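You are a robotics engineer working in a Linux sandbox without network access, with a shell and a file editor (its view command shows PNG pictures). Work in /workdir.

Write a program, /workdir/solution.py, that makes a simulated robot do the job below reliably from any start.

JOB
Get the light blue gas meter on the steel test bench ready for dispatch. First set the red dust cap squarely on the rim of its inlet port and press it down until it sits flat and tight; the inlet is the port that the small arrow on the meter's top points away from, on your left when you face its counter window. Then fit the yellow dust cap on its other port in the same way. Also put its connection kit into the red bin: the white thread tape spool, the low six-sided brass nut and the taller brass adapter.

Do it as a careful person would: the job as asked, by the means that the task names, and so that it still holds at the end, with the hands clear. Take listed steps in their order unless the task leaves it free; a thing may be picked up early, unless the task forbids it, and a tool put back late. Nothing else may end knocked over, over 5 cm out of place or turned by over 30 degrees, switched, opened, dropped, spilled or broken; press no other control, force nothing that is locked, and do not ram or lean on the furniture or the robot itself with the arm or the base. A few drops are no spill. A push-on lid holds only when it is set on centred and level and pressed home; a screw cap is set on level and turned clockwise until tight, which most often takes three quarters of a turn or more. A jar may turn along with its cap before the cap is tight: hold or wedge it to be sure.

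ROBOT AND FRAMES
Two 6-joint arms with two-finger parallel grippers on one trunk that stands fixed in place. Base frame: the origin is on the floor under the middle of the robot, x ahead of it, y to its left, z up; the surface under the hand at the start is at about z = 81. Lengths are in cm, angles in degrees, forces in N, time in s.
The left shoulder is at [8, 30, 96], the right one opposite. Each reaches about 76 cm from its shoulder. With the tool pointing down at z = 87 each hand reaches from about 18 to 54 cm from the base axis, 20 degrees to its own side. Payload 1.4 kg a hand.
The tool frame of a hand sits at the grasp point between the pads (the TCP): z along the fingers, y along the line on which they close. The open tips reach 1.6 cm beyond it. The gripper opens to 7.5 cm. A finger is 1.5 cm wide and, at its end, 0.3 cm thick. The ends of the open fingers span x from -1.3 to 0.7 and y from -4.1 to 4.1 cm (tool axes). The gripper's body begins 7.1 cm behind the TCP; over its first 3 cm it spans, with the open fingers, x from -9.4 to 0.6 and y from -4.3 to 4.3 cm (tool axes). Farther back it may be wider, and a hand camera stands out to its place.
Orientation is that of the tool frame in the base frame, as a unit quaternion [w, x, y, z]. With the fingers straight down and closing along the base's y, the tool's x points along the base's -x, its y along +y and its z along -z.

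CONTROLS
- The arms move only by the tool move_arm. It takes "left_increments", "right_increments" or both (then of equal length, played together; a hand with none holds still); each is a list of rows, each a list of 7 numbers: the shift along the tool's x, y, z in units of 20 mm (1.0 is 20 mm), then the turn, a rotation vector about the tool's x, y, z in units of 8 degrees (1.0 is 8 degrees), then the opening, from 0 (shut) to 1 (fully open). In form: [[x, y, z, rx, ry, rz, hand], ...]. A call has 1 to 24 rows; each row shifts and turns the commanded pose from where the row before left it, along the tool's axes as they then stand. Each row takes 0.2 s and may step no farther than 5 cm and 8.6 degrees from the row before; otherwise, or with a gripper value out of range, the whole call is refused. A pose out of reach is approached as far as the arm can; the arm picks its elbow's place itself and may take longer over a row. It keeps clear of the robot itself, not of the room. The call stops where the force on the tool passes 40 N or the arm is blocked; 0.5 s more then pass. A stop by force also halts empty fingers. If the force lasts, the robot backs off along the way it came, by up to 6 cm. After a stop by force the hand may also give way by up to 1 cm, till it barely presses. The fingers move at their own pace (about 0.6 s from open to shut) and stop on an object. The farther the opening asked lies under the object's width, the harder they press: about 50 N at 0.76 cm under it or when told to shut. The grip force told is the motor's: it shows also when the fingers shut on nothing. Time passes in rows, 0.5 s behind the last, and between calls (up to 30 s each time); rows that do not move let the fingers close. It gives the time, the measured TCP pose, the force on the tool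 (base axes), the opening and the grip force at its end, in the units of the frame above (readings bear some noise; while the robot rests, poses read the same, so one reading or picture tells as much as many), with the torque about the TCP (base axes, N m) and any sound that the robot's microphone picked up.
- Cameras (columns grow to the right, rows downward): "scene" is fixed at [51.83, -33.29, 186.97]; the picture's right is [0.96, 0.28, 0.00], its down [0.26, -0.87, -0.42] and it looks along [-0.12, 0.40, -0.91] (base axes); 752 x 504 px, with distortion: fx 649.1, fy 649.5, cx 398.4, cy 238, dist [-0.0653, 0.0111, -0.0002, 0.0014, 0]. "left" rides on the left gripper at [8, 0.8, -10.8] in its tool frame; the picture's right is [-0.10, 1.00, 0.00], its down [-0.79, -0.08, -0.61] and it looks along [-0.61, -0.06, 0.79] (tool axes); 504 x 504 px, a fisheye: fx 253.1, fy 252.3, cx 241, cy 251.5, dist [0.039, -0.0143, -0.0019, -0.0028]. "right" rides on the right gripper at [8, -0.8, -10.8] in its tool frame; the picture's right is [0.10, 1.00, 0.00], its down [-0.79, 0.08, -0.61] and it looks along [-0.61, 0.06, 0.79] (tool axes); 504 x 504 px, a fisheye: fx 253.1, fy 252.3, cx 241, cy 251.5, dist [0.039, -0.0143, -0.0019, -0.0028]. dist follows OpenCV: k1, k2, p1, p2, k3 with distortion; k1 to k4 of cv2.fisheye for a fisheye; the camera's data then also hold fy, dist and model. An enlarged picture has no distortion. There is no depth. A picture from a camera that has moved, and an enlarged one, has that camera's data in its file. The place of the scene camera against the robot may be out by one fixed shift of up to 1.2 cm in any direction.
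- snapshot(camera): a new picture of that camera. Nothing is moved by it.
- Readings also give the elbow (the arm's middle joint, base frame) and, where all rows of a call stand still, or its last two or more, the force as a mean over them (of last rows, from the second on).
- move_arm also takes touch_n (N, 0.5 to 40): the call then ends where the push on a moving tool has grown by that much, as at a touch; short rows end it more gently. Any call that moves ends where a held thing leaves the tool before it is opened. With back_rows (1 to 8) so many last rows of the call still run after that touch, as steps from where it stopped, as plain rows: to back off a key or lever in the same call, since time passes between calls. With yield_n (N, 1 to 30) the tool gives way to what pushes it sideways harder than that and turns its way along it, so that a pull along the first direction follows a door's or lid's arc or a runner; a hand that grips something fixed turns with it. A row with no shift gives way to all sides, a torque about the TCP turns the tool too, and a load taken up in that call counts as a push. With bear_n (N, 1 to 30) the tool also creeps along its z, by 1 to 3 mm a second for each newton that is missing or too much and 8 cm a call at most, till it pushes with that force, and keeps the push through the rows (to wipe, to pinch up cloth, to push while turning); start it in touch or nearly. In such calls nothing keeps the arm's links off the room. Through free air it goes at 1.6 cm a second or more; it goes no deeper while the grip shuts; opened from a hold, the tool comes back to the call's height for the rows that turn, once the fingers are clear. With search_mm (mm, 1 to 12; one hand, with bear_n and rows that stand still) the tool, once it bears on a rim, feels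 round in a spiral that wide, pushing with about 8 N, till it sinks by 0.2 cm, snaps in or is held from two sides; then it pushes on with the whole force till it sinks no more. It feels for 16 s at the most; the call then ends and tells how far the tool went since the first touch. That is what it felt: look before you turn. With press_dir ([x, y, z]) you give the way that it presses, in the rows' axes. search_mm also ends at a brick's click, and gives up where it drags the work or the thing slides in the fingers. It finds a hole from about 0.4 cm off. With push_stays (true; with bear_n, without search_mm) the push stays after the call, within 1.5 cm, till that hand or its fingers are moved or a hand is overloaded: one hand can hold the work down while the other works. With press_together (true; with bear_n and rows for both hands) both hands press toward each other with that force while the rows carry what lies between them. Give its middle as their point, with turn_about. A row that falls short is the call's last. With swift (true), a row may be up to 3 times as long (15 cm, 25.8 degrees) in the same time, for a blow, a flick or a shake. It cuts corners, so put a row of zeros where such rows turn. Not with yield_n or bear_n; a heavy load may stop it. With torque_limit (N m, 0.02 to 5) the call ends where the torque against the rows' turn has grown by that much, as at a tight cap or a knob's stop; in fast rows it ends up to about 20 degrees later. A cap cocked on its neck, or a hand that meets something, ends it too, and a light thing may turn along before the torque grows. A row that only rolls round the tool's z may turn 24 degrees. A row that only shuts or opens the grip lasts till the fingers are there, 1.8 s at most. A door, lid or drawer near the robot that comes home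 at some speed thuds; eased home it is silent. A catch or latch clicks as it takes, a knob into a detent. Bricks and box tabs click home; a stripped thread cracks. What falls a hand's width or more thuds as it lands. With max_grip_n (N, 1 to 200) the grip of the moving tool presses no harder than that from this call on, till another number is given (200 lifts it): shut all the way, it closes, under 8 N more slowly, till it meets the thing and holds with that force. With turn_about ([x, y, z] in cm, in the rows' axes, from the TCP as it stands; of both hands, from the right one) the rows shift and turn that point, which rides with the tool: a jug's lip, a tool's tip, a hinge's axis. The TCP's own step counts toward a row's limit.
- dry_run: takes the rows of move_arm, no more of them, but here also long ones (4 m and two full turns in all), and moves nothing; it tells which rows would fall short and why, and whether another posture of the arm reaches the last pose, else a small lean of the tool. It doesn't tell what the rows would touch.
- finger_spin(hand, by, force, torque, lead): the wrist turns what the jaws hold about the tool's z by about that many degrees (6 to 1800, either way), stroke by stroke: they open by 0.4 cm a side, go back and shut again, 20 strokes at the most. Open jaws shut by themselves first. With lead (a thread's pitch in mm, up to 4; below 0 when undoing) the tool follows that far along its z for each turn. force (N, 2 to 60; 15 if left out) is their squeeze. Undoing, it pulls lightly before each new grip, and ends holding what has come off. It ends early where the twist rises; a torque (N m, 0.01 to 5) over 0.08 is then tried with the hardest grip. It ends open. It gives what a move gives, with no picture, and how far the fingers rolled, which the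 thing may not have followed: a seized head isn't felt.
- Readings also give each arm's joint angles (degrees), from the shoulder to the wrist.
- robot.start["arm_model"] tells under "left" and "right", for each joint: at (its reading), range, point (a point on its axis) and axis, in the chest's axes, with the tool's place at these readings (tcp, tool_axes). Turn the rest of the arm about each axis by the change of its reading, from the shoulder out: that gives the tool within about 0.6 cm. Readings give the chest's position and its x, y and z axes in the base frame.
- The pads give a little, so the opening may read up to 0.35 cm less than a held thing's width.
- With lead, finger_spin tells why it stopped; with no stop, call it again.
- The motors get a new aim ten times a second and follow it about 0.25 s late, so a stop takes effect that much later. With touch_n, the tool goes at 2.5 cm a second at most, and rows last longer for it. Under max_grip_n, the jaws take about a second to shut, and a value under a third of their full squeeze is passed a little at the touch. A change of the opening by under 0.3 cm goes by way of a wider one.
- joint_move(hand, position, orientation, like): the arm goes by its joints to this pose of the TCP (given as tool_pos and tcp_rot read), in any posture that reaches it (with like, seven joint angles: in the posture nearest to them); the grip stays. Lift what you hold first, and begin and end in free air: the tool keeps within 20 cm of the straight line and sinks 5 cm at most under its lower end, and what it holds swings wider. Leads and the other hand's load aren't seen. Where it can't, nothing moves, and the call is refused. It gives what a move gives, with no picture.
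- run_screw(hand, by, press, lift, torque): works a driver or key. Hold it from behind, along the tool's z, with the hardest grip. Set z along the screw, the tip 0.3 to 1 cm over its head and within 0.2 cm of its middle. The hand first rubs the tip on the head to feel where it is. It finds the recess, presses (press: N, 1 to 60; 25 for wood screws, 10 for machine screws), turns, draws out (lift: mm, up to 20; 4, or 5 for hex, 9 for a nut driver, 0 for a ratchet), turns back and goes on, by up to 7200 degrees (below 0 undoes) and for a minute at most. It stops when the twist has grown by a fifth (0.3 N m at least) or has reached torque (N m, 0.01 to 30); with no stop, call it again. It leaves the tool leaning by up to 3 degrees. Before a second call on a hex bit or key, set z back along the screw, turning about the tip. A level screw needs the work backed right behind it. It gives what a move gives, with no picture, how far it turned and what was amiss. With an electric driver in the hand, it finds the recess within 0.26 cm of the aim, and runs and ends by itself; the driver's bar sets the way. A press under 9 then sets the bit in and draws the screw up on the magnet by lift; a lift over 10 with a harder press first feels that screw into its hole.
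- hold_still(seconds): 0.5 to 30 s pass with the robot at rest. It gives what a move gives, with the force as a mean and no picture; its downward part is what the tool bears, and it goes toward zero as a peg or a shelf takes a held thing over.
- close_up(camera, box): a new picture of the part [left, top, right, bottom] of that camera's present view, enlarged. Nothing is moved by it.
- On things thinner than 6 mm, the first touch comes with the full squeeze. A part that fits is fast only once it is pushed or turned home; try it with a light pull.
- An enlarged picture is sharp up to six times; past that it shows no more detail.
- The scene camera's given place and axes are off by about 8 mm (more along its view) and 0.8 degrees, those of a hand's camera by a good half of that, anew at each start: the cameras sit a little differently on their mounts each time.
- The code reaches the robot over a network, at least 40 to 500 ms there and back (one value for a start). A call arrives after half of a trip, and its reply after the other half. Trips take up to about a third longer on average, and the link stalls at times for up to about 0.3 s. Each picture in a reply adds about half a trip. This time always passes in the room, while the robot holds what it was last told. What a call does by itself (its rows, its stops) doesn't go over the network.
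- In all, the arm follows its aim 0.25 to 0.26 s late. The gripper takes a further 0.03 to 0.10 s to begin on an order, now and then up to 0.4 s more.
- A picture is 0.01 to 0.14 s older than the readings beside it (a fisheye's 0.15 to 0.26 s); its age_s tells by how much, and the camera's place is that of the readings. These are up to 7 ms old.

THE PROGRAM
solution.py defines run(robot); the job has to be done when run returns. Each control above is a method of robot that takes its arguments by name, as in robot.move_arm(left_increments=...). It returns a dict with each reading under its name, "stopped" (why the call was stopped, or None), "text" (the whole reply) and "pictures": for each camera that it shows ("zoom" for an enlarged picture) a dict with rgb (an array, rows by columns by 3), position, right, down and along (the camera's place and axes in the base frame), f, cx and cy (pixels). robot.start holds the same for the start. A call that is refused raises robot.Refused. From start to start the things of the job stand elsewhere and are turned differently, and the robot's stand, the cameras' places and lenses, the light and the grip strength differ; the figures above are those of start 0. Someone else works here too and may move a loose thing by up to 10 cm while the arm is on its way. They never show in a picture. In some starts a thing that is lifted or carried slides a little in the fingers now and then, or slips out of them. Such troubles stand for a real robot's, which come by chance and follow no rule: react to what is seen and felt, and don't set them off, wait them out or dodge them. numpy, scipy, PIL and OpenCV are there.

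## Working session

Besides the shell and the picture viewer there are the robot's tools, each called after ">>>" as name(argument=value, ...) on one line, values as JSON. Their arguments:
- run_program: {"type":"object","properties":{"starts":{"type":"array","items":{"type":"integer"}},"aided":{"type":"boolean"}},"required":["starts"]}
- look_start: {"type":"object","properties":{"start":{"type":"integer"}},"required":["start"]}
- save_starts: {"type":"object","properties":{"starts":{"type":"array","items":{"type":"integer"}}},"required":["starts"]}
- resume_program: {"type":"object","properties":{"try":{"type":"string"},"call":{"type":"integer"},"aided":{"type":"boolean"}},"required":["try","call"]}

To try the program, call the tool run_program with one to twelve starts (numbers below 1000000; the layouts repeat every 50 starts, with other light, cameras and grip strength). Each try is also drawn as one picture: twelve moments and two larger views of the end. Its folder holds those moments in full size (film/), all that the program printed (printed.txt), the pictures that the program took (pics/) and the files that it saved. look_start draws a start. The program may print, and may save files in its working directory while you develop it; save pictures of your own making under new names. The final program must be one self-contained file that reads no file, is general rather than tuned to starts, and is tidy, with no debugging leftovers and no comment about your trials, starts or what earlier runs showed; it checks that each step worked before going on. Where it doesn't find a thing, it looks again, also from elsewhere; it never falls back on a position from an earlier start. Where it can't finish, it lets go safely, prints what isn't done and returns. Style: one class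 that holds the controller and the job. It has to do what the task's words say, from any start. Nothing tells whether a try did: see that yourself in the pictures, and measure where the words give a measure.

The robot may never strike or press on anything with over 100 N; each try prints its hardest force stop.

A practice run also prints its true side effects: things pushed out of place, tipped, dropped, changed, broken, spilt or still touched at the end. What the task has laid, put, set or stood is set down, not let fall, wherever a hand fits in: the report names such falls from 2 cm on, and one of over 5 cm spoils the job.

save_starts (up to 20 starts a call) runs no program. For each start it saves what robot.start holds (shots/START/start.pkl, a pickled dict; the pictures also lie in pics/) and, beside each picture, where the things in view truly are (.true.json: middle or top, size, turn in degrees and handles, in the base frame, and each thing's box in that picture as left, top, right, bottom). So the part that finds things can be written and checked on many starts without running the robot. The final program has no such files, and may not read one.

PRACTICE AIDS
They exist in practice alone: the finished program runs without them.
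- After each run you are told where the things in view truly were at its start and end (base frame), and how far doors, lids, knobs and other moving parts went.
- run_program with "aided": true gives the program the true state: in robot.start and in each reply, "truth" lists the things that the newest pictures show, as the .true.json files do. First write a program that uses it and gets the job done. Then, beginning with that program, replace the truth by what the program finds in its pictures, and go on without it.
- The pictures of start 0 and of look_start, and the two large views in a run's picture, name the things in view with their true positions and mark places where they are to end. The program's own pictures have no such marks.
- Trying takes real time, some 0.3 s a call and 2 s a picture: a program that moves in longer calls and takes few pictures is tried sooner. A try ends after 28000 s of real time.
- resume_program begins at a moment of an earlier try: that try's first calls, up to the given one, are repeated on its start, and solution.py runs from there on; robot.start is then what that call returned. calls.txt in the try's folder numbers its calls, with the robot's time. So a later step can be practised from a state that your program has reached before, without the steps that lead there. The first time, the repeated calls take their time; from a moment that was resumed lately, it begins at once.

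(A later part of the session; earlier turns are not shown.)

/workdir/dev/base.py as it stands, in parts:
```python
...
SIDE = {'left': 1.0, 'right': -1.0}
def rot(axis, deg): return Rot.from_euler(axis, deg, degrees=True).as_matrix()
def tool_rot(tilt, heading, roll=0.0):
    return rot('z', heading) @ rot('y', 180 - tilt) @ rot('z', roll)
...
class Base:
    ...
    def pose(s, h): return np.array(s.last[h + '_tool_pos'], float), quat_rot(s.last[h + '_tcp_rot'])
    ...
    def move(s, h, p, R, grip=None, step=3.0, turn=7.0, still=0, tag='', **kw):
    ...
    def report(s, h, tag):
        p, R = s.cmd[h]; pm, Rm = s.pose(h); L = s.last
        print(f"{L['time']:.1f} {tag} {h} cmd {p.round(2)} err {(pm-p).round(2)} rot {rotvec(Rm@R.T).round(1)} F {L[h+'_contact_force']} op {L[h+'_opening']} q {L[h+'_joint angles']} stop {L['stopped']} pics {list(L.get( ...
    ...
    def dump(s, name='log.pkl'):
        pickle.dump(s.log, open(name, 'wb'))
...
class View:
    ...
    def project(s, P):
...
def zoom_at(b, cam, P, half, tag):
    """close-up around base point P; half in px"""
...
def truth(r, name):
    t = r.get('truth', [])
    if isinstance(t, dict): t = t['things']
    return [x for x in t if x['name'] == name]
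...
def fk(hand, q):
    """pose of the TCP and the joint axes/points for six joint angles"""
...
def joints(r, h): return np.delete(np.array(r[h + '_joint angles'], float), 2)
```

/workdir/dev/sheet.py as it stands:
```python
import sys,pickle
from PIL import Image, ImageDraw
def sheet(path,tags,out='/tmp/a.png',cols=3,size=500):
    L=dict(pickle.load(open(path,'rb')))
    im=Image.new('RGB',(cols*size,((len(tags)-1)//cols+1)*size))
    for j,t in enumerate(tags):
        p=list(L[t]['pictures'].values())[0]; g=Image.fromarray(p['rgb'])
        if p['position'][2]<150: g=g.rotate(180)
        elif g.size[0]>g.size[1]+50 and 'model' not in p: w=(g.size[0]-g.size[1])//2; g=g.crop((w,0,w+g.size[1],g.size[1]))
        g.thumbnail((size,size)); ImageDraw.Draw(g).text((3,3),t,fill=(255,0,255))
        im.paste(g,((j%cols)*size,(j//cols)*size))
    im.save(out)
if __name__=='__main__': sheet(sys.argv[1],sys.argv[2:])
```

>>> run_program(starts=[0])

```text
start 0: the program ran to its end; ended at 44 s after 23 calls; force stops 1, the hardest at 40 N; side effects: none; picture: runs/005_start0/film.png
truly, at the start (base frame, cm): gas meter middle [52.0, -7.0, 95.0], turned 16.0 degrees; thread tape middle [45.1, 13.1, 81.7], turned 47.0 degrees; flat-cell bin middle [59.0, 16.0, 85.0], turned 0.0 degrees; union nut middle [42.2, 30.9, 81.9], turned -73.0 degrees; brass adapter middle [52.3, 34.0, 83.0], turned -51.0 degrees; dust cap middle [46.0, -32.0, 81.8], turned -90.0 degrees; dust cap middle [48.0, -26.0, 81.8], turned -90.0 degrees; clamp button middle [39.6, 42.5, 76.7], slid to -0.0 (shut 0.0, open 0.4); jack knob middle [69.5, -23.0, 85.2], turned to 1079.3 degrees (shut 0.0, open 1080.0); flow nozzle middle [69.5, 27.0, 83.1], turned -90.0 degrees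; left flap latch middle [41.4, 36.8, 58.4], slid to 0.0 (shut 0.0, open 2.0); flow nozzle middle [69.0, 20.0, 83.1], turned -70.0 degrees; worn gasket middle [68.5, 10.0, 81.1], turned -90.0 degrees; gasket middle [70.0, -10.0, 81.1], turned -90.0 degrees; jack plate middle [82.0, -23.0, 89.7], slid to 2.4 (shut 0.0, open 2.4); clamp ram middle [79.0, 46.5, 94.5], slid to 0.0 (shut -0.1, open 3.4)
truly, at the end (base frame, cm): gas meter middle [52.0, -7.0, 95.0], turned 16.0 degrees; thread tape middle [45.1, 13.1, 81.7], turned 47.0 degrees; flat-cell bin middle [59.0, 16.0, 85.0], turned 0.0 degrees; union nut middle [42.2, 30.9, 81.9], turned -73.0 degrees; brass adapter middle [52.3, 34.0, 83.0], turned -51.0 degrees; blanking cap middle [70.0, -42.0, 81.3], turned -90.0 degrees; pipe clamp middle [69.9, -51.2, 81.7], turned 110.0 degrees; clamp button middle [39.6, 42.5, 76.7], slid to -0.0 (shut 0.0, open 0.4); dust cap middle [46.0, -32.0, 81.8], turned -90.0 degrees; jack knob middle [69.5, -23.0, 85.2], turned to 1079.3 degrees (shut 0.0, open 1080.0); dust cap middle [48.0, -26.0, 81.8], turned -90.0 degrees; jack link middle [82.0, -30.2, 86.2], turned to -0.0 degrees (shut -10.0, open 1.0); jack link middle [82.0, -29.6, 86.2], turned to -0.0 degrees (shut -10.0, open 1.0); jack plate middle [82.0, -23.0, 89.7], slid to 2.4 (shut 0.0, open 2.4); flow nozzle middle [69.5, 27.0, 83.1], turned -90.0 degrees; gas meter middle [82.0, -24.5, 104.0], turned 0.0 degrees
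truly, parts that move: clamp button slides from 0 (shut) to 4 (open) mm: -0 at the start, -0 to -0 on the way, -0 at the end; jack knob turns from 0 (shut) to 1080 (open) degrees: 1079.3 at the start, 1079.3 to 1079.3 on the way, 1079.3 at the end; left flap latch slides from 0 (shut) to 20 (open) mm: 0 at the start, 0 to 0 on the way, 0 at the end; jack plate slides from 0 (shut) to 24 (open) mm: 24 at the start, 24 to 24 on the way, 24 at the end; clamp ram slides from -1 (shut) to 34 (open) mm: 0 at the start, 0 to 0 on the way, 0 at the end; right flap latch slides from 0 (shut) to 20 (open) mm: 0 at the start, 0 to 0 on the way, 0 at the end; pick-up head turns from 0 (shut) to 50 (open) degrees: 0 at the start, 0 to 0 on the way, 0 at the end; pick-up arm turns from 0 (shut) to 75 (open) degrees: 0 at the start, 0 to 0 on the way, 0 at the end
tilt 50.6 None
   6 dq [0.  2.  1.4 5.1 0.1 0. ] tau [-0.11  2.53  2.    0.98  0.07 -0.02] F [0.5  0.1  5.26] M [ 0.   -0.07  0.  ] p [ 52.18 -42.08  82.81] tilt 50.6 None
   8 dq [0.1 2.5 1.9 7.  0.3 0. ] tau [-0.2   3.59  2.33  1.14  0.05 -0.03] F [-1.05  0.83  7.96] M [-0.07 -0.1  -0.06] p [ 52.18 -42.13  82.76] tilt 50.6 None
   10 dq [0.1 3.2 2.4 8.7 0.3 0.1] tau [ 0.13  4.72  3.68  1.75 -0.   -0.01] F [ 0.75 -0.45 10.08] M [ 0.02 -0.01 -0.01] p [ 52.14 -42.13  82.73] tilt 50.5 None
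   13 dq [ 0.1  4.1  2.9 11.3  0.4  0. ] tau [-0.02  5.71  4.24  2.02  0.03 -0.01] F [ 0.26  0.04 12.37] M [-0.03 -0.04 -0.03] p [ 51.97 -42.08  82.51] tilt 50.1 None
   16 dq [ 0.   5.4  3.6 17.   0.5  0. ] tau [0.1  6.93 5.59 2.79 0.01 0.04] F [ 1.52 -0.64 14.16] M [-0.05 -0.14  0.01] p [ 52.9  -42.21  83.5 ] tilt 53.2 stopped in row 6 (right hand): the arm was blocked (hand on something outside); the commanded pose is now the measured one
lever [ 0.     0.583  0.4    0.203 -0.001  0.   ] p [ 64.99787101 -42.38329372  85.7225562 ]
   2 dq [  0.2   5.8   1.8 -10.3  -0.2   0. ] tau [-0.29 -1.34 -0.63 -0.25  0.09  0.  ] F [ 1.4   0.17 -2.62] M [-0.02 -0.02  0.02] p [ 63.19 -42.28  87.29] tilt 60.1 None
   4 dq [  0.3   6.7   2.  -10.1  -0.    0. ] tau [ 0.    0.1   0.94  0.57 -0.02  0.04] F [ 3.57 -0.77 -0.56] M [-0.06 -0.05  0.  ] p [ 62.45 -42.17  86.41] tilt 57.7 None
   6 dq [  0.3   7.4   1.4 -10.2  -0.    0. ] tau [-0.22  0.38  0.38  0.22  0.05 -0.05] F [0.5  0.37 0.5 ] M [-0.01 -0.06 -0.04] p [ 61.06 -41.88  84.75] tilt 53.9 None
   8 dq [  0.4   8.2   1.4 -10.3  -0.    0.1] tau [-0.24  0.69  0.68  0.36  0.06 -0.04] F [0.86 0.32 1.  ] M [-0.01 -0.06 -0.03] p [ 59.96 -41.75  83.68] tilt 50.9 None
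   10 dq [ 0.4  9.   1.1 -8.2 -0.1  0.1] tau [-0.16  1.1   0.17  0.    0.01 -0.04] F [-2.33  0.9   2.56] M [-0.02 -0.07 -0.05] p [ 59.37 -41.62  82.96] tilt 49.7 None
   13 dq [ 0.4 10.1  1.8 -4.7  0.   0.1] tau [-0.21  3.26  2.89  1.33  0.03 -0.02] F [ 2.79 -0.16  5.64] M [-0.01  0.07 -0.03] p [ 59.29 -41.58  82.8 ] tilt 49.5 None
   16 dq [ 0.3 11.4  2.3 -0.7 -0.1 -0.1] tau [-0.04  5.18  4.45  2.08 -0.02 -0.05] F [ 3.63 -0.59  8.92] M [ 0.   -0.01 -0.06] p [ 59.24 -41.49  82.69] tilt 49.6 None
   20 dq [ 0.3 13.4  2.4  7.7 -0.  -0.1] tau [ 0.14  5.96  5.72  2.82 -0.05 -0.  ] F [ 6.28 -1.59  9.53] M [-0.01 -0.08 -0.01] p [ 59.97 -41.61  83.48] tilt 52.8 stopped in row 8 (right hand): the arm was blocked (hand on something outside); the commanded pose is now the measured one
```

```bash
cd /workdir/dev; head -5 ../runs/005_start0/printed.txt; cat > e3.py <<'EOF'
def extra(r): return [l for l in r['text'].split('\n') if not l.startswith(('left','right','chest','time'))]
def run(robot):
    b = Base.__new__(Base); b.robot=robot; b.log=[]; h='right'; b.grip={'left':1.0,'right':0.0}
    b.last=robot.hold_still(seconds=0.5); b.cmd={k:b.pose(k) for k in SIDE}
    def look(tag):
        r=zoom_at(b,h,b.pose(h)[0]-[0,0,1.5],70,tag); print('   ',max(truth(r,'dust cap'),key=lambda t:t['centre'][2]), [t['centre'] for t in truth(r,'gas meter')])
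    try:
        look('a')
        d=b.pose(h)[1].T@[0,0,-1.]
        b.last=robot.move_arm(right_increments=[[0,0,0,0,0,0,0]]*3, bear_n=8, search_mm=4, press_dir=[float(x) for x in d]); b.report(h,f'search'); print(b.last['right_mean force'],extra(b.last))
        look('s')
    finally:
        b.dump()
EOF
cat base.py e3.py > ../solution.py
```

```text
lever [0.    0.459 0.336 0.159 0.003 0.   ] p [ 52.30761581 -42.11335931  82.91964822]
   2 dq [0.  0.8 0.5 1.6 0.  0. ] tau [ 0.01  0.98  0.89  0.44 -0.01 -0.04] F [ 0.6  -0.07  1.94] M [ 0.01 -0.02 -0.05] p [ 52.27 -42.1   82.94] tilt 50.9 None
   4 dq [0.  1.3 1.1 3.1 0.1 0. ] tau [-0.14  1.49  1.12  0.55  0.08 -0.03] F [0.15 0.27 3.16] M [ 0.02 -0.04  0.  ] p [ 52.21 -42.09  82.84] tilt 50.6 None
   6 dq [0.  2.  1.4 5.1 0.1 0. ] tau [-0.11  2.53  2.    0.98  0.07 -0.02] F [0.5  0.1  5.26] M [ 0.   -0.07  0.  ] p [ 52.18 -42.08  82.81] tilt 50.6 None
   8 dq [0.1 2.5 1.9 7.  0.3 0. ] tau [-0.2   3.59  2.33  1.14  0.05 -0.03] F [-1.05  0.83  7.96] M [-0.07 -0.1  -0.06] p [ 52.18 -42.13  82.76] tilt 50.6 None
```

>>> resume_program(try="003_start0", call=54, aided=true)

```text
start 0: the program ran to its end; ended at 81 s after 4 calls; force stops 0; side effects: meter cap in is still touched; picture: runs/006_start0/film.png
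truly, at the start (base frame, cm): gas meter middle [52.0, -7.0, 95.0], turned 16.0 degrees; thread tape middle [45.1, 13.1, 81.7], turned 47.0 degrees; flat-cell bin middle [59.0, 16.0, 85.0], turned 0.0 degrees; union nut middle [42.2, 30.9, 81.9], turned -73.0 degrees; brass adapter middle [52.3, 34.0, 83.0], turned -51.0 degrees; dust cap middle [46.0, -32.0, 81.8], turned -90.0 degrees; dust cap middle [48.0, -26.0, 81.8], turned -90.0 degrees; clamp button middle [39.6, 42.5, 76.7], slid to -0.0 (shut 0.0, open 0.4); jack knob middle [69.5, -23.0, 85.2], turned to 1079.3 degrees (shut 0.0, open 1080.0); flow nozzle middle [69.5, 27.0, 83.1], turned -90.0 degrees; left flap latch middle [41.4, 36.8, 58.4], slid to 0.0 (shut 0.0, open 2.0); flow nozzle middle [69.0, 20.0, 83.1], turned -70.0 degrees; worn gasket middle [68.5, 10.0, 81.1], turned -90.0 degrees; gasket middle [70.0, -10.0, 81.1], turned -90.0 degrees; jack plate middle [82.0, -23.0, 89.7], slid to 2.4 (shut 0.0, open 2.4); clamp ram middle [79.0, 46.5, 94.5], slid to 0.0 (shut -0.1, open 3.4)
truly, at the end (base frame, cm): gas meter middle [52.0, -7.0, 95.0], turned 16.0 degrees; thread tape middle [45.1, 13.1, 81.7], turned 47.0 degrees; flat-cell bin middle [59.0, 16.0, 85.0], turned 0.0 degrees; union nut middle [42.2, 30.9, 81.9], turned -73.0 degrees; brass adapter middle [52.3, 34.0, 83.0], turned -51.0 degrees; dust cap middle [45.5, -7.0, 109.7], turned -73.0 degrees; clamp button middle [39.6, 42.5, 76.7], slid to -0.0 (shut 0.0, open 0.4); flow nozzle middle [69.5, 27.0, 83.1], turned -90.0 degrees; left flap latch middle [41.4, 36.8, 58.4], slid to 0.0 (shut 0.0, open 2.0); flow nozzle middle [69.0, 20.0, 83.1], turned -70.0 degrees; pipe sealing head middle [75.5, -23.0, 119.6], slid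 to 0.33 (shut 0.0, open 0.9); worn gasket middle [68.5, 10.0, 81.1], turned -90.0 degrees; gasket middle [70.0, -10.0, 81.1], turned -90.0 degrees; dust cap middle [46.0, -32.0, 81.8], turned -90.0 degrees; jack knob middle [69.5, -23.0, 85.2], turned to 1079.3 degrees (shut 0.0, open 1080.0); gas meter middle [82.0, -24.5, 104.0], turned 0.0 degrees
truly, parts that move: clamp button slides from 0 (shut) to 4 (open) mm: -0 at the start, -0 to -0 on the way, -0 at the end; jack knob turns from 0 (shut) to 1080 (open) degrees: 1079.3 at the start, 1079.3 to 1079.3 on the way, 1079.3 at the end; left flap latch slides from 0 (shut) to 20 (open) mm: 0 at the start, 0 to 0 on the way, 0 at the end; jack plate slides from 0 (shut) to 24 (open) mm: 24 at the start, 24 to 24 on the way, 24 at the end; clamp ram slides from -1 (shut) to 34 (open) mm: 0 at the start, 0 to 0 on the way, 0 at the end; pipe sealing head slides from 0 (shut) to 9 (open) mm: 3.3 at the start, 3.3 to 3.3 on the way, 3.3 at the end
    {'name': 'dust cap', 'centre': [45.3, -7.2, 109.7], 'size': [4.3, 4.3, 1.6], 'yaw': -71.0, 'tilt': 3, 'foot_top_z': [108.8, 110.7]} [[52.0, -7.0, 95.0], [82.0, -24.5, 104.0]]
80.5 search right cmd [ 46.05  -6.64 110.83] err [-0.08  0.15 -0.2 ] rot [  7.7 -13.7  -0.7] F [-3.1, -1.5, 9.1] op 4.09 q [32.4, -1.5, 0.0, 100.2, 16.1, 96.6, 4.6] stop None pics []
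[1.04, 0.89, 9.55] ['the right tool went since the first touch: [0.11, 0.04, -0.01]']
    {'name': 'dust cap', 'centre': [45.5, -7.0, 109.7], 'size': [4.3, 4.3, 1.6], 'yaw': -73.0, 'tilt': 2, 'foot_top_z': [108.8, 110.6]} [[52.0, -7.0, 95.0], [82.0, -24.5, 104.0]]
```

```bash
cd /workdir/dev; cat > e3.py <<'EOF'
def extra(r): return [l for l in r['text'].split('\n') if not l.startswith(('left','right','chest','time'))]
def run(robot):
    b = Base.__new__(Base); b.robot=robot; b.log=[]; h='right'; b.grip={'left':1.0,'right':0.0}
    np.set_printoptions(suppress=True, linewidth=200)
    b.last=robot.hold_still(seconds=0.5); b.cmd={k:b.pose(k) for k in SIDE}
    b.cmd[h]=(np.array([45.95,-6.79,110.87]),tool_rot(50,25))
    b.report=lambda *a: None
    def show(tag,qc):
        r=b.last; q=joints(r,h); p,R,ax,pt=fk(h,q); F=np.array(r.get('right_mean force',r['right_contact_force'])); M=np.array(r['right_moment'])
        tau=-np.array([a@(np.cross((p-o)/100,F)+M) for a,o in zip(ax,pt)])
        print('  ',tag,'dq',(qc-q).round(1),'tau',tau.round(2),'F',F,'p',p.round(2),'tilt',np.degrees(np.arccos(-R[2,2])).round(1),'perr',(b.cmd[h][0]-p).round(1),extra(r))
    def look(tag):
        r=zoom_at(b,h,b.pose(h)[0]-[0,0,1.5],70,tag); print('   ',max(truth(r,'dust cap'),key=lambda t:t['centre'][2]), [t['centre'] for t in truth(r,'gas meter')])
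    try:
        q0=joints(b.last,h); p,R0,ax,pt=fk(h,q0)
        K=np.array([80,80,80,10,10,10.])
        J=np.array([a@np.cross((p-o)/100,[0,0,-1.]) for a,o in zip(ax,pt)])
        for F in (6,10,12,13,14,15,16,18,20,23,26):
            qc=q0+np.degrees(J*F/K); pc,Rc,_,_=fk(h,qc)
            b.move(h,pc,Rc,step=0.5,turn=2,still=3); show(F,qc)
            if F in (10,14,18,23) or b.last['stopped']: look(f'f{F}')
            if b.last['stopped']: break
    finally:
        b.dump()
EOF
cat base.py e3.py > ../solution.py
```

```text
(no output)
```

>>> resume_program(try="003_start0", call=54, aided=true)

```text
start 0: the program ran to its end; ended at 83 s after 15 calls; force stops 0; side effects: meter cap in is still touched; picture: runs/007_start0/film.png
truly, at the start (base frame, cm): gas meter middle [52.0, -7.0, 95.0], turned 16.0 degrees; thread tape middle [45.1, 13.1, 81.7], turned 47.0 degrees; flat-cell bin middle [59.0, 16.0, 85.0], turned 0.0 degrees; union nut middle [42.2, 30.9, 81.9], turned -73.0 degrees; brass adapter middle [52.3, 34.0, 83.0], turned -51.0 degrees; dust cap middle [46.0, -32.0, 81.8], turned -90.0 degrees; dust cap middle [48.0, -26.0, 81.8], turned -90.0 degrees; clamp button middle [39.6, 42.5, 76.7], slid to -0.0 (shut 0.0, open 0.4); jack knob middle [69.5, -23.0, 85.2], turned to 1079.3 degrees (shut 0.0, open 1080.0); flow nozzle middle [69.5, 27.0, 83.1], turned -90.0 degrees; left flap latch middle [41.4, 36.8, 58.4], slid to 0.0 (shut 0.0, open 2.0); flow nozzle middle [69.0, 20.0, 83.1], turned -70.0 degrees; worn gasket middle [68.5, 10.0, 81.1], turned -90.0 degrees; gasket middle [70.0, -10.0, 81.1], turned -90.0 degrees; jack plate middle [82.0, -23.0, 89.7], slid to 2.4 (shut 0.0, open 2.4); clamp ram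 middle [79.0, 46.5, 94.5], slid to 0.0 (shut -0.1, open 3.4)
truly, at the end (base frame, cm): gas meter middle [52.1, -7.0, 95.0], turned 16.0 degrees; thread tape middle [45.1, 13.1, 81.7], turned 47.0 degrees; flat-cell bin middle [59.0, 16.0, 85.0], turned 0.0 degrees; union nut middle [42.2, 30.9, 81.9], turned -73.0 degrees; brass adapter middle [52.3, 34.0, 83.0], turned -51.0 degrees; dust cap middle [45.5, -7.3, 108.6], turned -72.0 degrees; clamp button middle [39.6, 42.5, 76.7], slid to -0.0 (shut 0.0, open 0.4); flow nozzle middle [69.5, 27.0, 83.1], turned -90.0 degrees; left flap latch middle [41.4, 36.8, 58.4], slid to 0.0 (shut 0.0, open 2.0); flow nozzle middle [69.0, 20.0, 83.1], turned -70.0 degrees; pipe sealing head middle [75.5, -23.0, 119.6], slid to 0.33 (shut 0.0, open 0.9); worn gasket middle [68.5, 10.0, 81.1], turned -90.0 degrees; gasket middle [70.0, -10.0, 81.1], turned -90.0 degrees; dust cap middle [46.0, -32.0, 81.8], turned -90.0 degrees; jack knob middle [69.5, -23.0, 85.2], turned to 1079.3 degrees (shut 0.0, open 1080.0); gas meter middle [82.0, -24.5, 104.0], turned 0.0 degrees
truly, parts that move: clamp button slides from 0 (shut) to 4 (open) mm: -0 at the start, -0 to -0 on the way, -0 at the end; jack knob turns from 0 (shut) to 1080 (open) degrees: 1079.3 at the start, 1079.3 to 1079.3 on the way, 1079.3 at the end; left flap latch slides from 0 (shut) to 20 (open) mm: 0 at the start, 0 to 0 on the way, 0 at the end; jack plate slides from 0 (shut) to 24 (open) mm: 24 at the start, 24 to 24 on the way, 24 at the end; clamp ram slides from -1 (shut) to 34 (open) mm: 0 at the start, 0 to 0 on the way, 0 at the end; pipe sealing head slides from 0 (shut) to 9 (open) mm: 3.3 at the start, 3.3 to 3.3 on the way, 3.3 at the end
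   6 dq [ 0.1  1.3  0.8  5.  -0.5  0.2] tau [ 0.06  0.76  0.39  0.02 -0.05  0.06] F [-0.91 -0.76  1.2 ] p [ 45.98  -6.83 109.64] tilt 47.9 perr [-1.5 -0.7 -2.7] []
   10 dq [-0.1  2.3  2.1  8.  -0.6 -0. ] tau [ 0.41  2.52  2.46  1.09 -0.17  0.02] F [ 1.33 -0.27  5.95] p [ 45.85  -6.7  109.41] tilt 47.3 perr [-2.6 -1.5 -4.8] []
    {'name': 'dust cap', 'centre': [45.3, -7.4, 108.6], 'size': [4.3, 4.3, 1.6], 'yaw': -71.0, 'tilt': 5, 'foot_top_z': [107.6, 109.7]} [[52.0, -7.0, 95.0], [82.0, -24.5, 104.0]]
   12 dq [-0.1  2.8  2.7  9.6 -0.7 -0. ] tau [ 0.08  4.11  4.21  1.95 -0.08  0.04] F [ 2.3   1.02 10.06] p [ 45.81  -6.73 109.28] tilt 47.0 perr [-3.3 -1.9 -5.8] []
   13 dq [-0.1  3.1  2.9 10.4 -0.8 -0. ] tau [ 0.05  3.7   2.93  0.96 -0.05 -0.02] F [-1.08 -0.78  7.77] p [ 45.76  -6.76 109.19] tilt 46.8 perr [-3.6 -2.  -6.2] []
   14 dq [-0.1  3.3  3.2 11.  -0.8 -0. ] tau [ 0.3   4.02  3.51  1.36 -0.12  0.  ] F [ 0.3  -0.69  8.85] p [ 45.74  -6.77 109.13] tilt 46.6 perr [-3.9 -2.2 -6.6] []
    {'name': 'dust cap', 'centre': [45.3, -7.4, 108.6], 'size': [4.3, 4.3, 1.6], 'yaw': -71.0, 'tilt': 5, 'foot_top_z': [107.5, 109.6]} [[52.0, -7.0, 95.0], [82.0, -24.5, 104.0]]
   15 dq [ 0.   3.8  3.4 12.  -0.8 -0. ] tau [-0.02  4.77  4.41  1.82 -0.06 -0.01] F [ 0.76  0.44 10.93] p [ 45.77  -6.85 109.17] tilt 46.7 perr [-4.3 -2.4 -7.2] []
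   16 dq [-0.1  3.9  3.9 12.7 -0.9 -0. ] tau [ 0.03  5.3   5.03  2.13 -0.07 -0.06] F [ 1.36  0.78 12.43] p [ 45.75  -6.76 109.1 ] tilt 46.5 perr [-4.6 -2.7 -7.6] []
   18 dq [ 0.   4.4  4.6 14.4 -0.9 -0.1] tau [-0.1   5.91  5.11  1.95 -0.04 -0.03] F [-0.37 -0.02 12.94] p [ 45.78  -6.8  109.06] tilt 46.4 perr [-5.4 -3.1 -8.4] []
    {'name': 'dust cap', 'centre': [45.3, -7.3, 108.6], 'size': [4.3, 4.3, 1.6], 'yaw': -71.0, 'tilt': 5, 'foot_top_z': [107.5, 109.6]} [[52.0, -7.0, 95.0], [82.0, -24.5, 104.0]]
   20 dq [-0.1  5.2  4.8 16.2 -1.  -0.1] tau [ 0.25  6.73  5.96  2.33 -0.19 -0.  ] F [ 0.47 -0.39 15.02] p [ 45.71  -6.78 108.96] tilt 46.3 perr [-6.1 -3.5 -9.2] []
   23 dq [ 0.   6.1  6.3 19.9 -1.4 -0.4] tau [ 0.39  7.37  6.33  2.29 -0.3   0.01] F [-0.05 -0.87 16.55] p [ 46.17  -6.63 109.63] tilt 47.9 perr [ -7.8  -4.4 -11. ] ['stops so far: 1', 'stopped in row 7 (right hand): the arm was blocked; the commanded pose is now the measured one']
    {'name': 'dust cap', 'centre': [45.5, -7.2, 108.6], 'size': [4.3, 4.3, 1.6], 'yaw': -72.0, 'tilt': 3, 'foot_top_z': [107.6, 109.6]} [[52.1, -7.0, 95.0], [82.0, -24.5, 104.0]]
```

```bash
cd /workdir/dev; tail -16 ../runs/007_start0/calls.txt; cat > e3.py <<'EOF'
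def extra(r): return [l for l in r['text'].split('\n') if not l.startswith(('left','right','chest','time'))]
def run(robot):
    b = Base.__new__(Base); b.robot=robot; b.log=[]; h='right'; b.grip={'left':1.0,'right':0.0}
    np.set_printoptions(suppress=True, linewidth=200)
    b.last=robot.hold_still(seconds=0.5); b.cmd={k:b.pose(k) for k in SIDE}
    b.cmd[h]=(np.array([45.95,-6.79,110.87]),tool_rot(50,25))
    b.report=lambda *a: None
    def show(tag,qc=None):
        r=b.last; q=joints(r,h); p,R,ax,pt=fk(h,q); F=np.array(r.get('right_mean force',r['right_contact_force'])); M=np.array(r['right_moment'])
        print('  ',tag,'F',F,'p',p.round(2),'tilt',np.degrees(np.arccos(-R[2,2])).round(1),'perr',(b.cmd[h][0]-p).round(1),extra(r))
    def look(tag):
        r=zoom_at(b,h,np.array([45.9,-6.8,109.4]),70,tag); t=max(truth(r,'dust cap'),key=lambda t:t['centre'][2]); print('     ',t['centre'],t['tilt'],t['foot_top_z'], truth(r,'gas meter')[0]['centre'])
    K=np.array([80,80,80,10,10,10.])
    def push(q0,F):
        p,R0,ax,pt=fk(h,q0); J=np.array([a@np.cross((p-o)/100,[0,0,-1.]) for a,o in zip(ax,pt)])
        qc=q0+np.degrees(J*F/K); pc,Rc,_,_=fk(h,qc)
        b.move(h,pc,Rc,step=0.5,turn=2,still=3); show(F)
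    try:
        push(joints(b.last,h),6); look('in')
        pin=b.pose(h)[0]; R=tool_rot(50,25)
        b.move(h,pin+[0,0,-0.1],R,step=0.5,turn=2)
        b.move(h,*b.cmd[h],grip=0.8,still=3); look('free')
        b.move(h,pin+[0,0,3.5],R); b.move(h,*b.cmd[h],grip=0.1,still=3)
        top=pin+rot('z',25)@[-0.9,0,1.9]
        b.move(h,top+[0,0,0.6],R,step=0.5); look('over')
        b.move(h,top+[0,0,-0.6],R,step=0.3,still=2); show('touch'); look('touch')
        q0=joints(b.last,h)
        for F in (4,8,12,15,18,20):
            push(q0,F); look(f'f{F}')
            if b.last['stopped']: b.cmd[h]=b.pose(h); break
        if not b.last['stopped']: push(q0,0)
        b.move(h,pin+[0,0,3.5],R); b.move(h,*b.cmd[h],grip=0.8,still=3); look('after')
        b.move(h,pin+[0,0,-0.3],R,step=0.5); b.move(h,*b.cmd[h],grip=0.0,still=3)
        q0=joints(b.last,h)
        for F in (-3,-6):
            push(q0,F); look(f'pull{F}')
    finally:
        b.dump()
EOF
cat base.py e3.py > ../solution.py
```

```text
54 60.6 s move_arm
55 61.8 s hold_still
56 64.9 s move_arm
57 67.3 s move_arm
58 67.5 s close_up
59 69.5 s move_arm
60 71.2 s move_arm
61 72.9 s move_arm
62 73.1 s close_up
63 74.9 s move_arm
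64 76.5 s move_arm
65 78.4 s move_arm
66 78.6 s close_up
67 80.5 s move_arm
68 83.1 s move_arm
69 83.2 s close_up
```

>>> resume_program(try="003_start0", call=54, aided=true)

```text
start 0: the program ran to its end; ended at 103 s after 33 calls; force stops 0; side effects: meter cap in is still touched; picture: runs/008_start0/film.png
truly, at the start (base frame, cm): gas meter middle [52.0, -7.0, 95.0], turned 16.0 degrees; thread tape middle [45.1, 13.1, 81.7], turned 47.0 degrees; flat-cell bin middle [59.0, 16.0, 85.0], turned 0.0 degrees; union nut middle [42.2, 30.9, 81.9], turned -73.0 degrees; brass adapter middle [52.3, 34.0, 83.0], turned -51.0 degrees; dust cap middle [46.0, -32.0, 81.8], turned -90.0 degrees; dust cap middle [48.0, -26.0, 81.8], turned -90.0 degrees; clamp button middle [39.6, 42.5, 76.7], slid to -0.0 (shut 0.0, open 0.4); jack knob middle [69.5, -23.0, 85.2], turned to 1079.3 degrees (shut 0.0, open 1080.0); flow nozzle middle [69.5, 27.0, 83.1], turned -90.0 degrees; left flap latch middle [41.4, 36.8, 58.4], slid to 0.0 (shut 0.0, open 2.0); flow nozzle middle [69.0, 20.0, 83.1], turned -70.0 degrees; worn gasket middle [68.5, 10.0, 81.1], turned -90.0 degrees; gasket middle [70.0, -10.0, 81.1], turned -90.0 degrees; jack plate middle [82.0, -23.0, 89.7], slid to 2.4 (shut 0.0, open 2.4); clamp ram middle [79.0, 46.5, 94.5], slid to 0.0 (shut -0.1, open 3.4)
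truly, at the end (base frame, cm): gas meter middle [52.0, -7.0, 95.0], turned 16.0 degrees; thread tape middle [45.1, 13.1, 81.7], turned 47.0 degrees; flat-cell bin middle [59.0, 16.0, 85.0], turned 0.0 degrees; union nut middle [42.2, 30.9, 81.9], turned -73.0 degrees; brass adapter middle [52.3, 34.0, 83.0], turned -51.0 degrees; dust cap middle [45.8, -7.1, 110.7], turned -70.0 degrees; clamp button middle [39.6, 42.5, 76.7], slid to -0.0 (shut 0.0, open 0.4); flow nozzle middle [69.5, 27.0, 83.1], turned -90.0 degrees; left flap latch middle [41.4, 36.8, 58.4], slid to 0.0 (shut 0.0, open 2.0); flow nozzle middle [69.0, 20.0, 83.1], turned -70.0 degrees; pipe sealing head middle [75.5, -23.0, 119.6], slid to 0.33 (shut 0.0, open 0.9); worn gasket middle [68.5, 10.0, 81.1], turned -90.0 degrees; dust cap middle [46.0, -32.0, 81.8], turned -90.0 degrees; gasket middle [70.0, -10.0, 81.1], turned -90.0 degrees; jack knob middle [69.5, -23.0, 85.2], turned to 1079.3 degrees (shut 0.0, open 1080.0); gas meter middle [82.0, -24.5, 104.0], turned 0.0 degrees
truly, parts that move: clamp button slides from 0 (shut) to 4 (open) mm: -0 at the start, -0 to -0 on the way, -0 at the end; jack knob turns from 0 (shut) to 1080 (open) degrees: 1079.3 at the start, 1079.3 to 1079.3 on the way, 1079.3 at the end; left flap latch slides from 0 (shut) to 20 (open) mm: 0 at the start, 0 to 0 on the way, 0 at the end; jack plate slides from 0 (shut) to 24 (open) mm: 24 at the start, 24 to 24 on the way, 24 at the end; clamp ram slides from -1 (shut) to 34 (open) mm: 0 at the start, 0 to 0 on the way, 0 at the end; pipe sealing head slides from 0 (shut) to 9 (open) mm: 3.3 at the start, 3.3 to 3.3 on the way, 3.3 at the end
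   6 F [-0.91 -0.76  1.2 ] p [ 45.98  -6.83 109.64] tilt 47.9 perr [-1.5 -0.7 -2.7] []
      [45.3, -7.4, 108.7] 5 [107.6, 109.7] [52.0, -7.0, 95.0]
      [45.3, -7.4, 108.6] 0 [107.8, 109.4] [52.0, -7.0, 95.0]
      [45.3, -7.4, 108.6] 0 [107.8, 109.4] [52.0, -7.0, 95.0]
   touch F [3.99 2.8  5.  ] p [ 45.68  -6.95 111.37] tilt 51.2 perr [-0.5 -0.3 -0.5] []
      [45.4, -7.4, 108.6] 2 [107.7, 109.5] [52.0, -7.0, 95.0]
   4 F [-0.05 -0.83  3.36] p [ 45.54  -6.97 111.25] tilt 51.0 perr [-0.9 -0.5 -2.6] []
      [45.3, -7.4, 108.6] 1 [107.7, 109.4] [52.0, -7.0, 95.0]
   8 F [-1.2  -0.74  5.91] p [ 45.53  -7.04 111.11] tilt 50.7 perr [-2.  -1.1 -4.9] []
      [45.4, -7.4, 108.6] 3 [107.6, 109.5] [52.0, -7.0, 95.0]
   12 F [-1.65 -1.88  8.65] p [ 45.42  -6.91 110.84] tilt 50.1 perr [-3.3 -2.  -6.9] []
      [45.4, -7.4, 108.5] 3 [107.6, 109.5] [52.0, -7.0, 95.0]
   15 F [ 0.25  0.05 13.1 ] p [ 45.59  -6.87 110.72] tilt 50.3 perr [-4.5 -2.7 -8.3] []
      [45.4, -7.4, 108.6] 4 [107.6, 109.5] [52.0, -7.0, 95.0]
   18 F [-0.34 -0.31 14.25] p [ 45.58  -6.86 110.62] tilt 50.1 perr [-5.7 -3.4 -9.6] []
      [45.4, -7.4, 108.5] 4 [107.6, 109.5] [52.0, -7.0, 95.0]
   20 F [ 0.03  0.01 15.75] p [ 46.3   -6.57 111.55] tilt 52.8 perr [ -7.2  -4.1 -11.4] ['stops so far: 1', 'stopped in row 6 (right hand): the arm was blocked (hand on something outside); the commanded pose is now the measured one']
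      [45.3, -7.4, 108.6] 2 [107.7, 109.5] [52.0, -7.0, 95.0]
      [45.3, -7.4, 108.6] 0 [107.8, 109.4] [52.0, -7.0, 95.0]
   -3 F [ 1.22  0.7  -1.4 ] p [ 45.1   -7.26 107.9 ] tilt 46.6 perr [0.8 0.3 1.9] ['stops so far: 1']
      [45.3, -7.4, 108.6] 0 [107.8, 109.4] [52.0, -7.0, 95.0]
   -6 F [1.67 1.67 0.38] p [ 45.73  -7.1  110.02] tilt 50.9 perr [0.8 0.5 1.8] ['stops so far: 1']
      [45.8, -7.1, 110.7] 4 [109.7, 111.7] [52.0, -7.0, 95.0]
```

```bash
cd /workdir/dev; python3 sheet.py ../runs/008_start0/log.pkl free touch f8 f18 after pull-6
```

```text
(no output)
```

View /tmp/a.png

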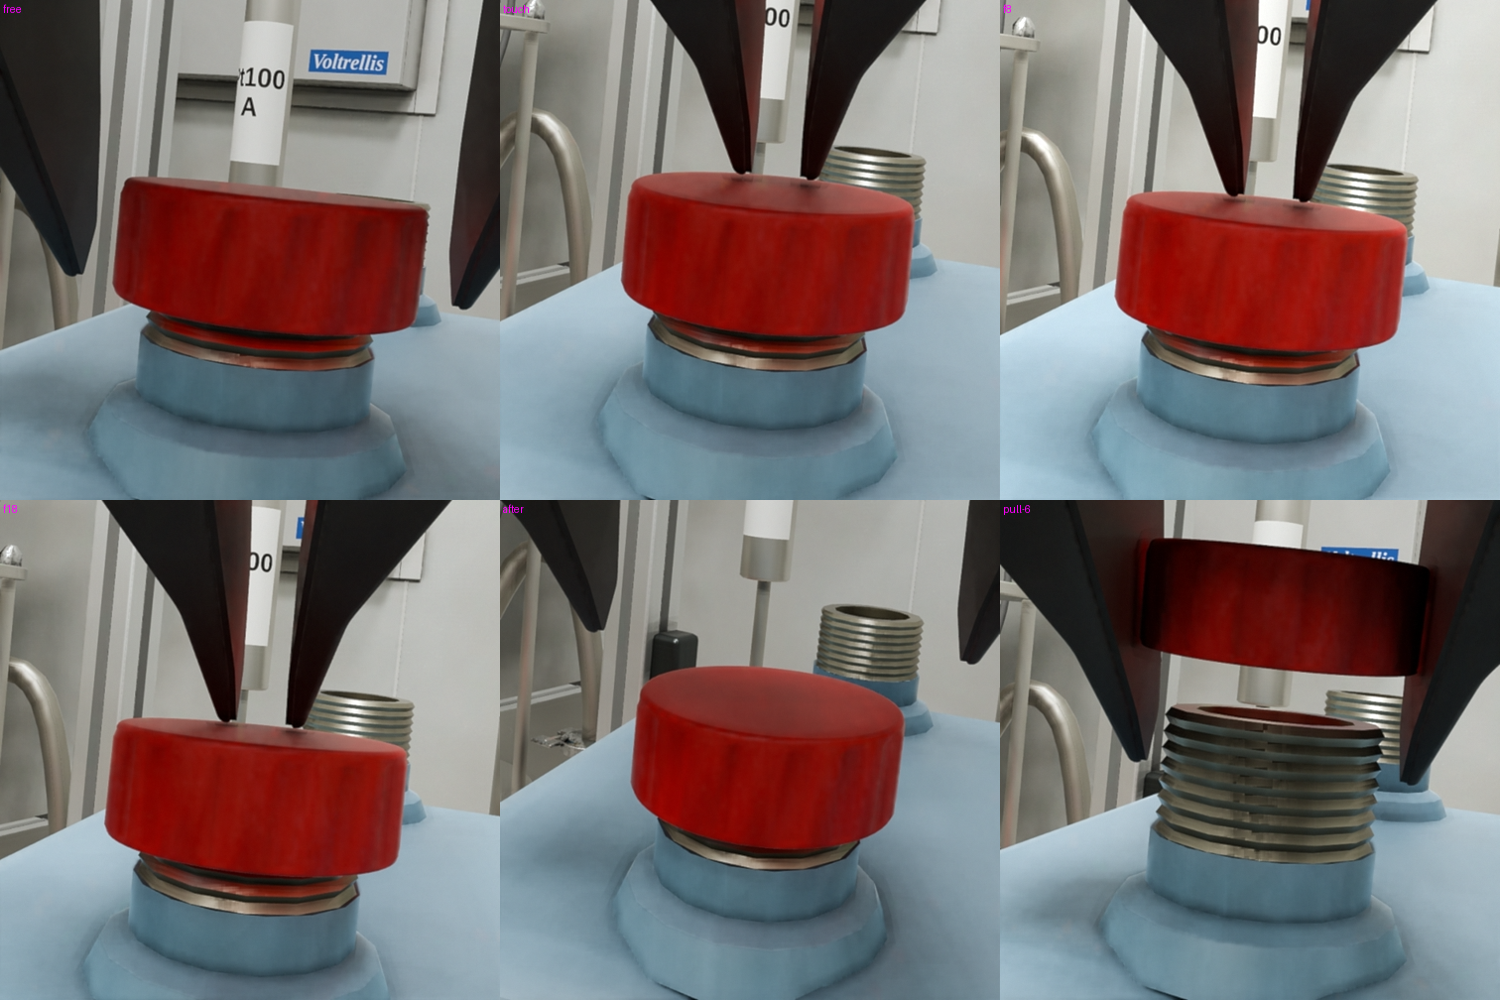

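```bash
cd /workdir/dev; sed -n '55,70p' ../runs/008_start0/calls.txt | tr '\n' ';'; cat > e3.py <<'EOF'
def extra(r): return [l for l in r['text'].split('\n') if not l.startswith(('left','right','chest','time'))]
def run(robot):
    b = Base.__new__(Base); b.robot=robot; b.log=[]; h='right'; b.grip={'left':1.0,'right':0.1}
    np.set_printoptions(suppress=True, linewidth=200)
    b.last=robot.hold_still(seconds=0.5); b.cmd={k:b.pose(k) for k in SIDE}
    pin=np.array([45.98,-6.83,109.64]); R=tool_rot(50,25); top=pin+rot('z',25)@[-0.9,0,1.9]
    b.cmd[h]=(top+[0,0,0.6],R)
    b.report=lambda *a: None
    def show(tag,qc=None):
        r=b.last; q=joints(r,h); p,R,ax,pt=fk(h,q); F=np.array(r.get('right_mean force',r['right_contact_force'])); M=np.array(r['right_moment'])
        print('  ',tag,r['time'],'F',F,'p',p.round(2),'tilt',np.degrees(np.arccos(-R[2,2])).round(1),'perr',(b.cmd[h][0]-p).round(1),extra(r))
    def look(tag):
        r=zoom_at(b,h,np.array([45.9,-6.8,109.4]),70,tag); t=max(truth(r,'dust cap'),key=lambda t:t['centre'][2]); print('     ',t['centre'],t['tilt'],t['foot_top_z'], truth(r,'gas meter')[0]['centre'])
    K=np.array([80,80,80,10,10,10.])
    def stroke(q0,Fs):
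        p,R0,ax,pt=fk(h,q0); J=np.array([a@np.cross((p-o)/100,[0,0,-1.]) for a,o in zip(ax,pt)])
        rows=[]
        for F in Fs:
            pc,Rc,_,_=fk(h,q0+np.degrees(J*F/K)); rows+=b.rows(h,pc,Rc,step=4.9,turn=8.5); b.cmd[h]=(pc,Rc)
        b.last=robot.move_arm(right_increments=rows)
        if b.last['stopped']: b.cmd[h]=b.pose(h)
        show(max(Fs))
    try:
        top=top+rot('z',25)@[-0.85,0,0]
        b.move(h,top+[0,0,0.6],R,step=0.5)
        b.move(h,top+[0,0,-0.6],R,step=0.3,still=2); show('touch'); look('touch')
        q0=joints(b.last,h)
        for F in (14,19,24,29,34):
            up=list(np.linspace(0,F,10)[1:]); stroke(q0,up+[F]*3+up[::-1][1:]+[0]); look(f'f{F}')
            if b.last['stopped']: break
    finally:
        b.dump()
EOF
cat base.py e3.py > ../solution.py
```

```text
55 61.8 s hold_still;56 64.9 s move_arm;57 65.0 s close_up;58 67.2 s move_arm;59 68.9 s move_arm;60 69.0 s close_up;61 70.2 s move_arm;62 72.1 s move_arm;63 73.3 s move_arm;64 73.5 s close_up;65 75.5 s move_arm;66 75.7 s close_up;67 78.0 s move_arm;68 78.2 s close_up;69 80.7 s move_arm;70 80.9 s close_up;
```

>>> resume_program(try="008_start0", call=64, aided=true)

```text
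start 0: the program ran to its end; ended at 104 s after 14 calls; force stops 0; side effects: none; picture: runs/009_start0/film.png
truly, at the start (base frame, cm): gas meter middle [52.0, -7.0, 95.0], turned 16.0 degrees; thread tape middle [45.1, 13.1, 81.7], turned 47.0 degrees; flat-cell bin middle [59.0, 16.0, 85.0], turned 0.0 degrees; union nut middle [42.2, 30.9, 81.9], turned -73.0 degrees; brass adapter middle [52.3, 34.0, 83.0], turned -51.0 degrees; dust cap middle [46.0, -32.0, 81.8], turned -90.0 degrees; dust cap middle [48.0, -26.0, 81.8], turned -90.0 degrees; clamp button middle [39.6, 42.5, 76.7], slid to -0.0 (shut 0.0, open 0.4); jack knob middle [69.5, -23.0, 85.2], turned to 1079.3 degrees (shut 0.0, open 1080.0); flow nozzle middle [69.5, 27.0, 83.1], turned -90.0 degrees; left flap latch middle [41.4, 36.8, 58.4], slid to 0.0 (shut 0.0, open 2.0); flow nozzle middle [69.0, 20.0, 83.1], turned -70.0 degrees; worn gasket middle [68.5, 10.0, 81.1], turned -90.0 degrees; gasket middle [70.0, -10.0, 81.1], turned -90.0 degrees; jack plate middle [82.0, -23.0, 89.7], slid to 2.4 (shut 0.0, open 2.4); clamp ram middle [79.0, 46.5, 94.5], slid to 0.0 (shut -0.1, open 3.4)
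truly, at the end (base frame, cm): gas meter middle [52.0, -7.0, 95.0], turned 16.0 degrees; thread tape middle [45.1, 13.1, 81.7], turned 47.0 degrees; flat-cell bin middle [59.0, 16.0, 85.0], turned 0.0 degrees; union nut middle [42.2, 30.9, 81.9], turned -73.0 degrees; brass adapter middle [52.3, 34.0, 83.0], turned -51.0 degrees; dust cap middle [45.3, -7.4, 108.5], turned -70.0 degrees; clamp button middle [39.6, 42.5, 76.7], slid to -0.0 (shut 0.0, open 0.4); flow nozzle middle [69.5, 27.0, 83.1], turned -90.0 degrees; left flap latch middle [41.4, 36.8, 58.4], slid to 0.0 (shut 0.0, open 2.0); flow nozzle middle [69.0, 20.0, 83.1], turned -70.0 degrees; pipe sealing head middle [75.5, -23.0, 119.6], slid to 0.33 (shut 0.0, open 0.9); worn gasket middle [68.5, 10.0, 81.1], turned -90.0 degrees; dust cap middle [46.0, -32.0, 81.8], turned -90.0 degrees; jack knob middle [69.5, -23.0, 85.2], turned to 1079.3 degrees (shut 0.0, open 1080.0); gasket middle [70.0, -10.0, 81.1], turned -90.0 degrees; gas meter middle [82.0, -24.5, 104.0], turned 0.0 degrees
truly, parts that move: clamp button slides from 0 (shut) to 4 (open) mm: -0 at the start, -0 to -0 on the way, -0 at the end; jack knob turns from 0 (shut) to 1080 (open) degrees: 1079.3 at the start, 1079.3 to 1079.3 on the way, 1079.3 at the end; left flap latch slides from 0 (shut) to 20 (open) mm: 0 at the start, 0 to 0 on the way, 0 at the end; jack plate slides from 0 (shut) to 24 (open) mm: 24 at the start, 24 to 24 on the way, 24 at the end; clamp ram slides from -1 (shut) to 34 (open) mm: 0 at the start, 0 to 0 on the way, 0 at the end; pipe sealing head slides from 0 (shut) to 9 (open) mm: 3.3 at the start, 3.3 to 3.3 on the way, 3.3 at the end
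   touch 77.7 F [3.63 1.61 4.51] p [ 44.81  -7.38 111.4 ] tilt 51.0 perr [-0.4 -0.2 -0.5] []
      [45.3, -7.4, 108.6] 0 [107.8, 109.4] [52.0, -7.0, 95.0]
   14.0 82.9 F [-1.  -2.2 -1.7] p [ 44.9   -7.36 111.27] tilt 51.0 perr [-0.1 -0.   0.1] ['heard: snap']
      [45.3, -7.4, 108.5] 0 [107.6, 109.3] [52.0, -7.0, 95.0]
   19.0 88.0 F [1.7 1.8 1.1] p [ 44.99  -7.45 111.28] tilt 51.2 perr [-0.2  0.1  0.1] []
      [45.3, -7.4, 108.5] 0 [107.6, 109.3] [52.0, -7.0, 95.0]
   24.0 93.1 F [-1.2 -0.6 -2.2] p [ 45.13  -7.33 111.25] tilt 51.3 perr [-0.3 -0.   0.1] []
      [45.3, -7.4, 108.5] 0 [107.6, 109.3] [52.0, -7.0, 95.0]
   29.0 98.3 F [1.4 2.1 1.4] p [ 45.04  -7.45 111.3 ] tilt 51.0 perr [-0.2  0.1  0.1] []
      [45.3, -7.4, 108.5] 0 [107.6, 109.3] [52.0, -7.0, 95.0]
   34.0 103.5 F [-6.1 -5.5 -6.8] p [ 44.93  -7.29 111.32] tilt 51.2 perr [-0.1 -0.1  0.1] []
      [45.3, -7.4, 108.5] 0 [107.6, 109.3] [52.0, -7.0, 95.0]
```

```bash
cd /workdir
cd dev; python3 - <<'EOF'
from base import *
from PIL import Image, ImageDraw
L=dict(pickle.load(open('../runs/003_start0/log.pkl','rb')))
# draw tool-frame grid on the side pictures
out=Image.new('RGB',(1500,900))
for j,(tag,p,R,yy) in enumerate((('side3',np.array([53.82,-18.11,122.69]),tool_rot(90,0,-90),0.0),('top',np.array([53.67,-18.2,121.73]),tool_rot(90,0,0),-4.4))):
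    v=View(L[tag]['pictures']['zoom'])
    res=0.03
    if j==0:
        Z,X=np.meshgrid(np.arange(-19,3.5,res),np.arange(-14,13,res)); P=p+np.stack([X,X*0+yy,Z],-1)@R.T
    else:
        Z,X=np.meshgrid(np.arange(-19,3.5,res),np.arange(-14,13,res)); P=p+np.stack([X*0+yy,X,Z],-1)@R.T
    m=v.project(P).astype(np.float32); g=cv2.remap(v.rgb,m[...,0],m[...,1],cv2.INTER_LINEAR)
    g=(255*(g/255.)**0.6).astype(np.uint8)
    im=Image.fromarray(g); d=ImageDraw.Draw(im)
    for z in range(-18,4,2): d.line([((z+19)/res,0),((z+19)/res,900)],fill=(255,255,0) if z else (255,0,0)); d.text(((z+19)/res+2,2),str(z),fill=(255,0,0))
    for x in range(-12,13,2): d.line([(0,(x+14)/res),(750,(x+14)/res)],fill=(255,255,0) if x else (255,0,0)); d.text((2,(x+14)/res+2),str(x),fill=(255,0,0))
    out.paste(im,(750*j,0))
out.save('/tmp/a.png')
EOF
```

```text
(no output)
```

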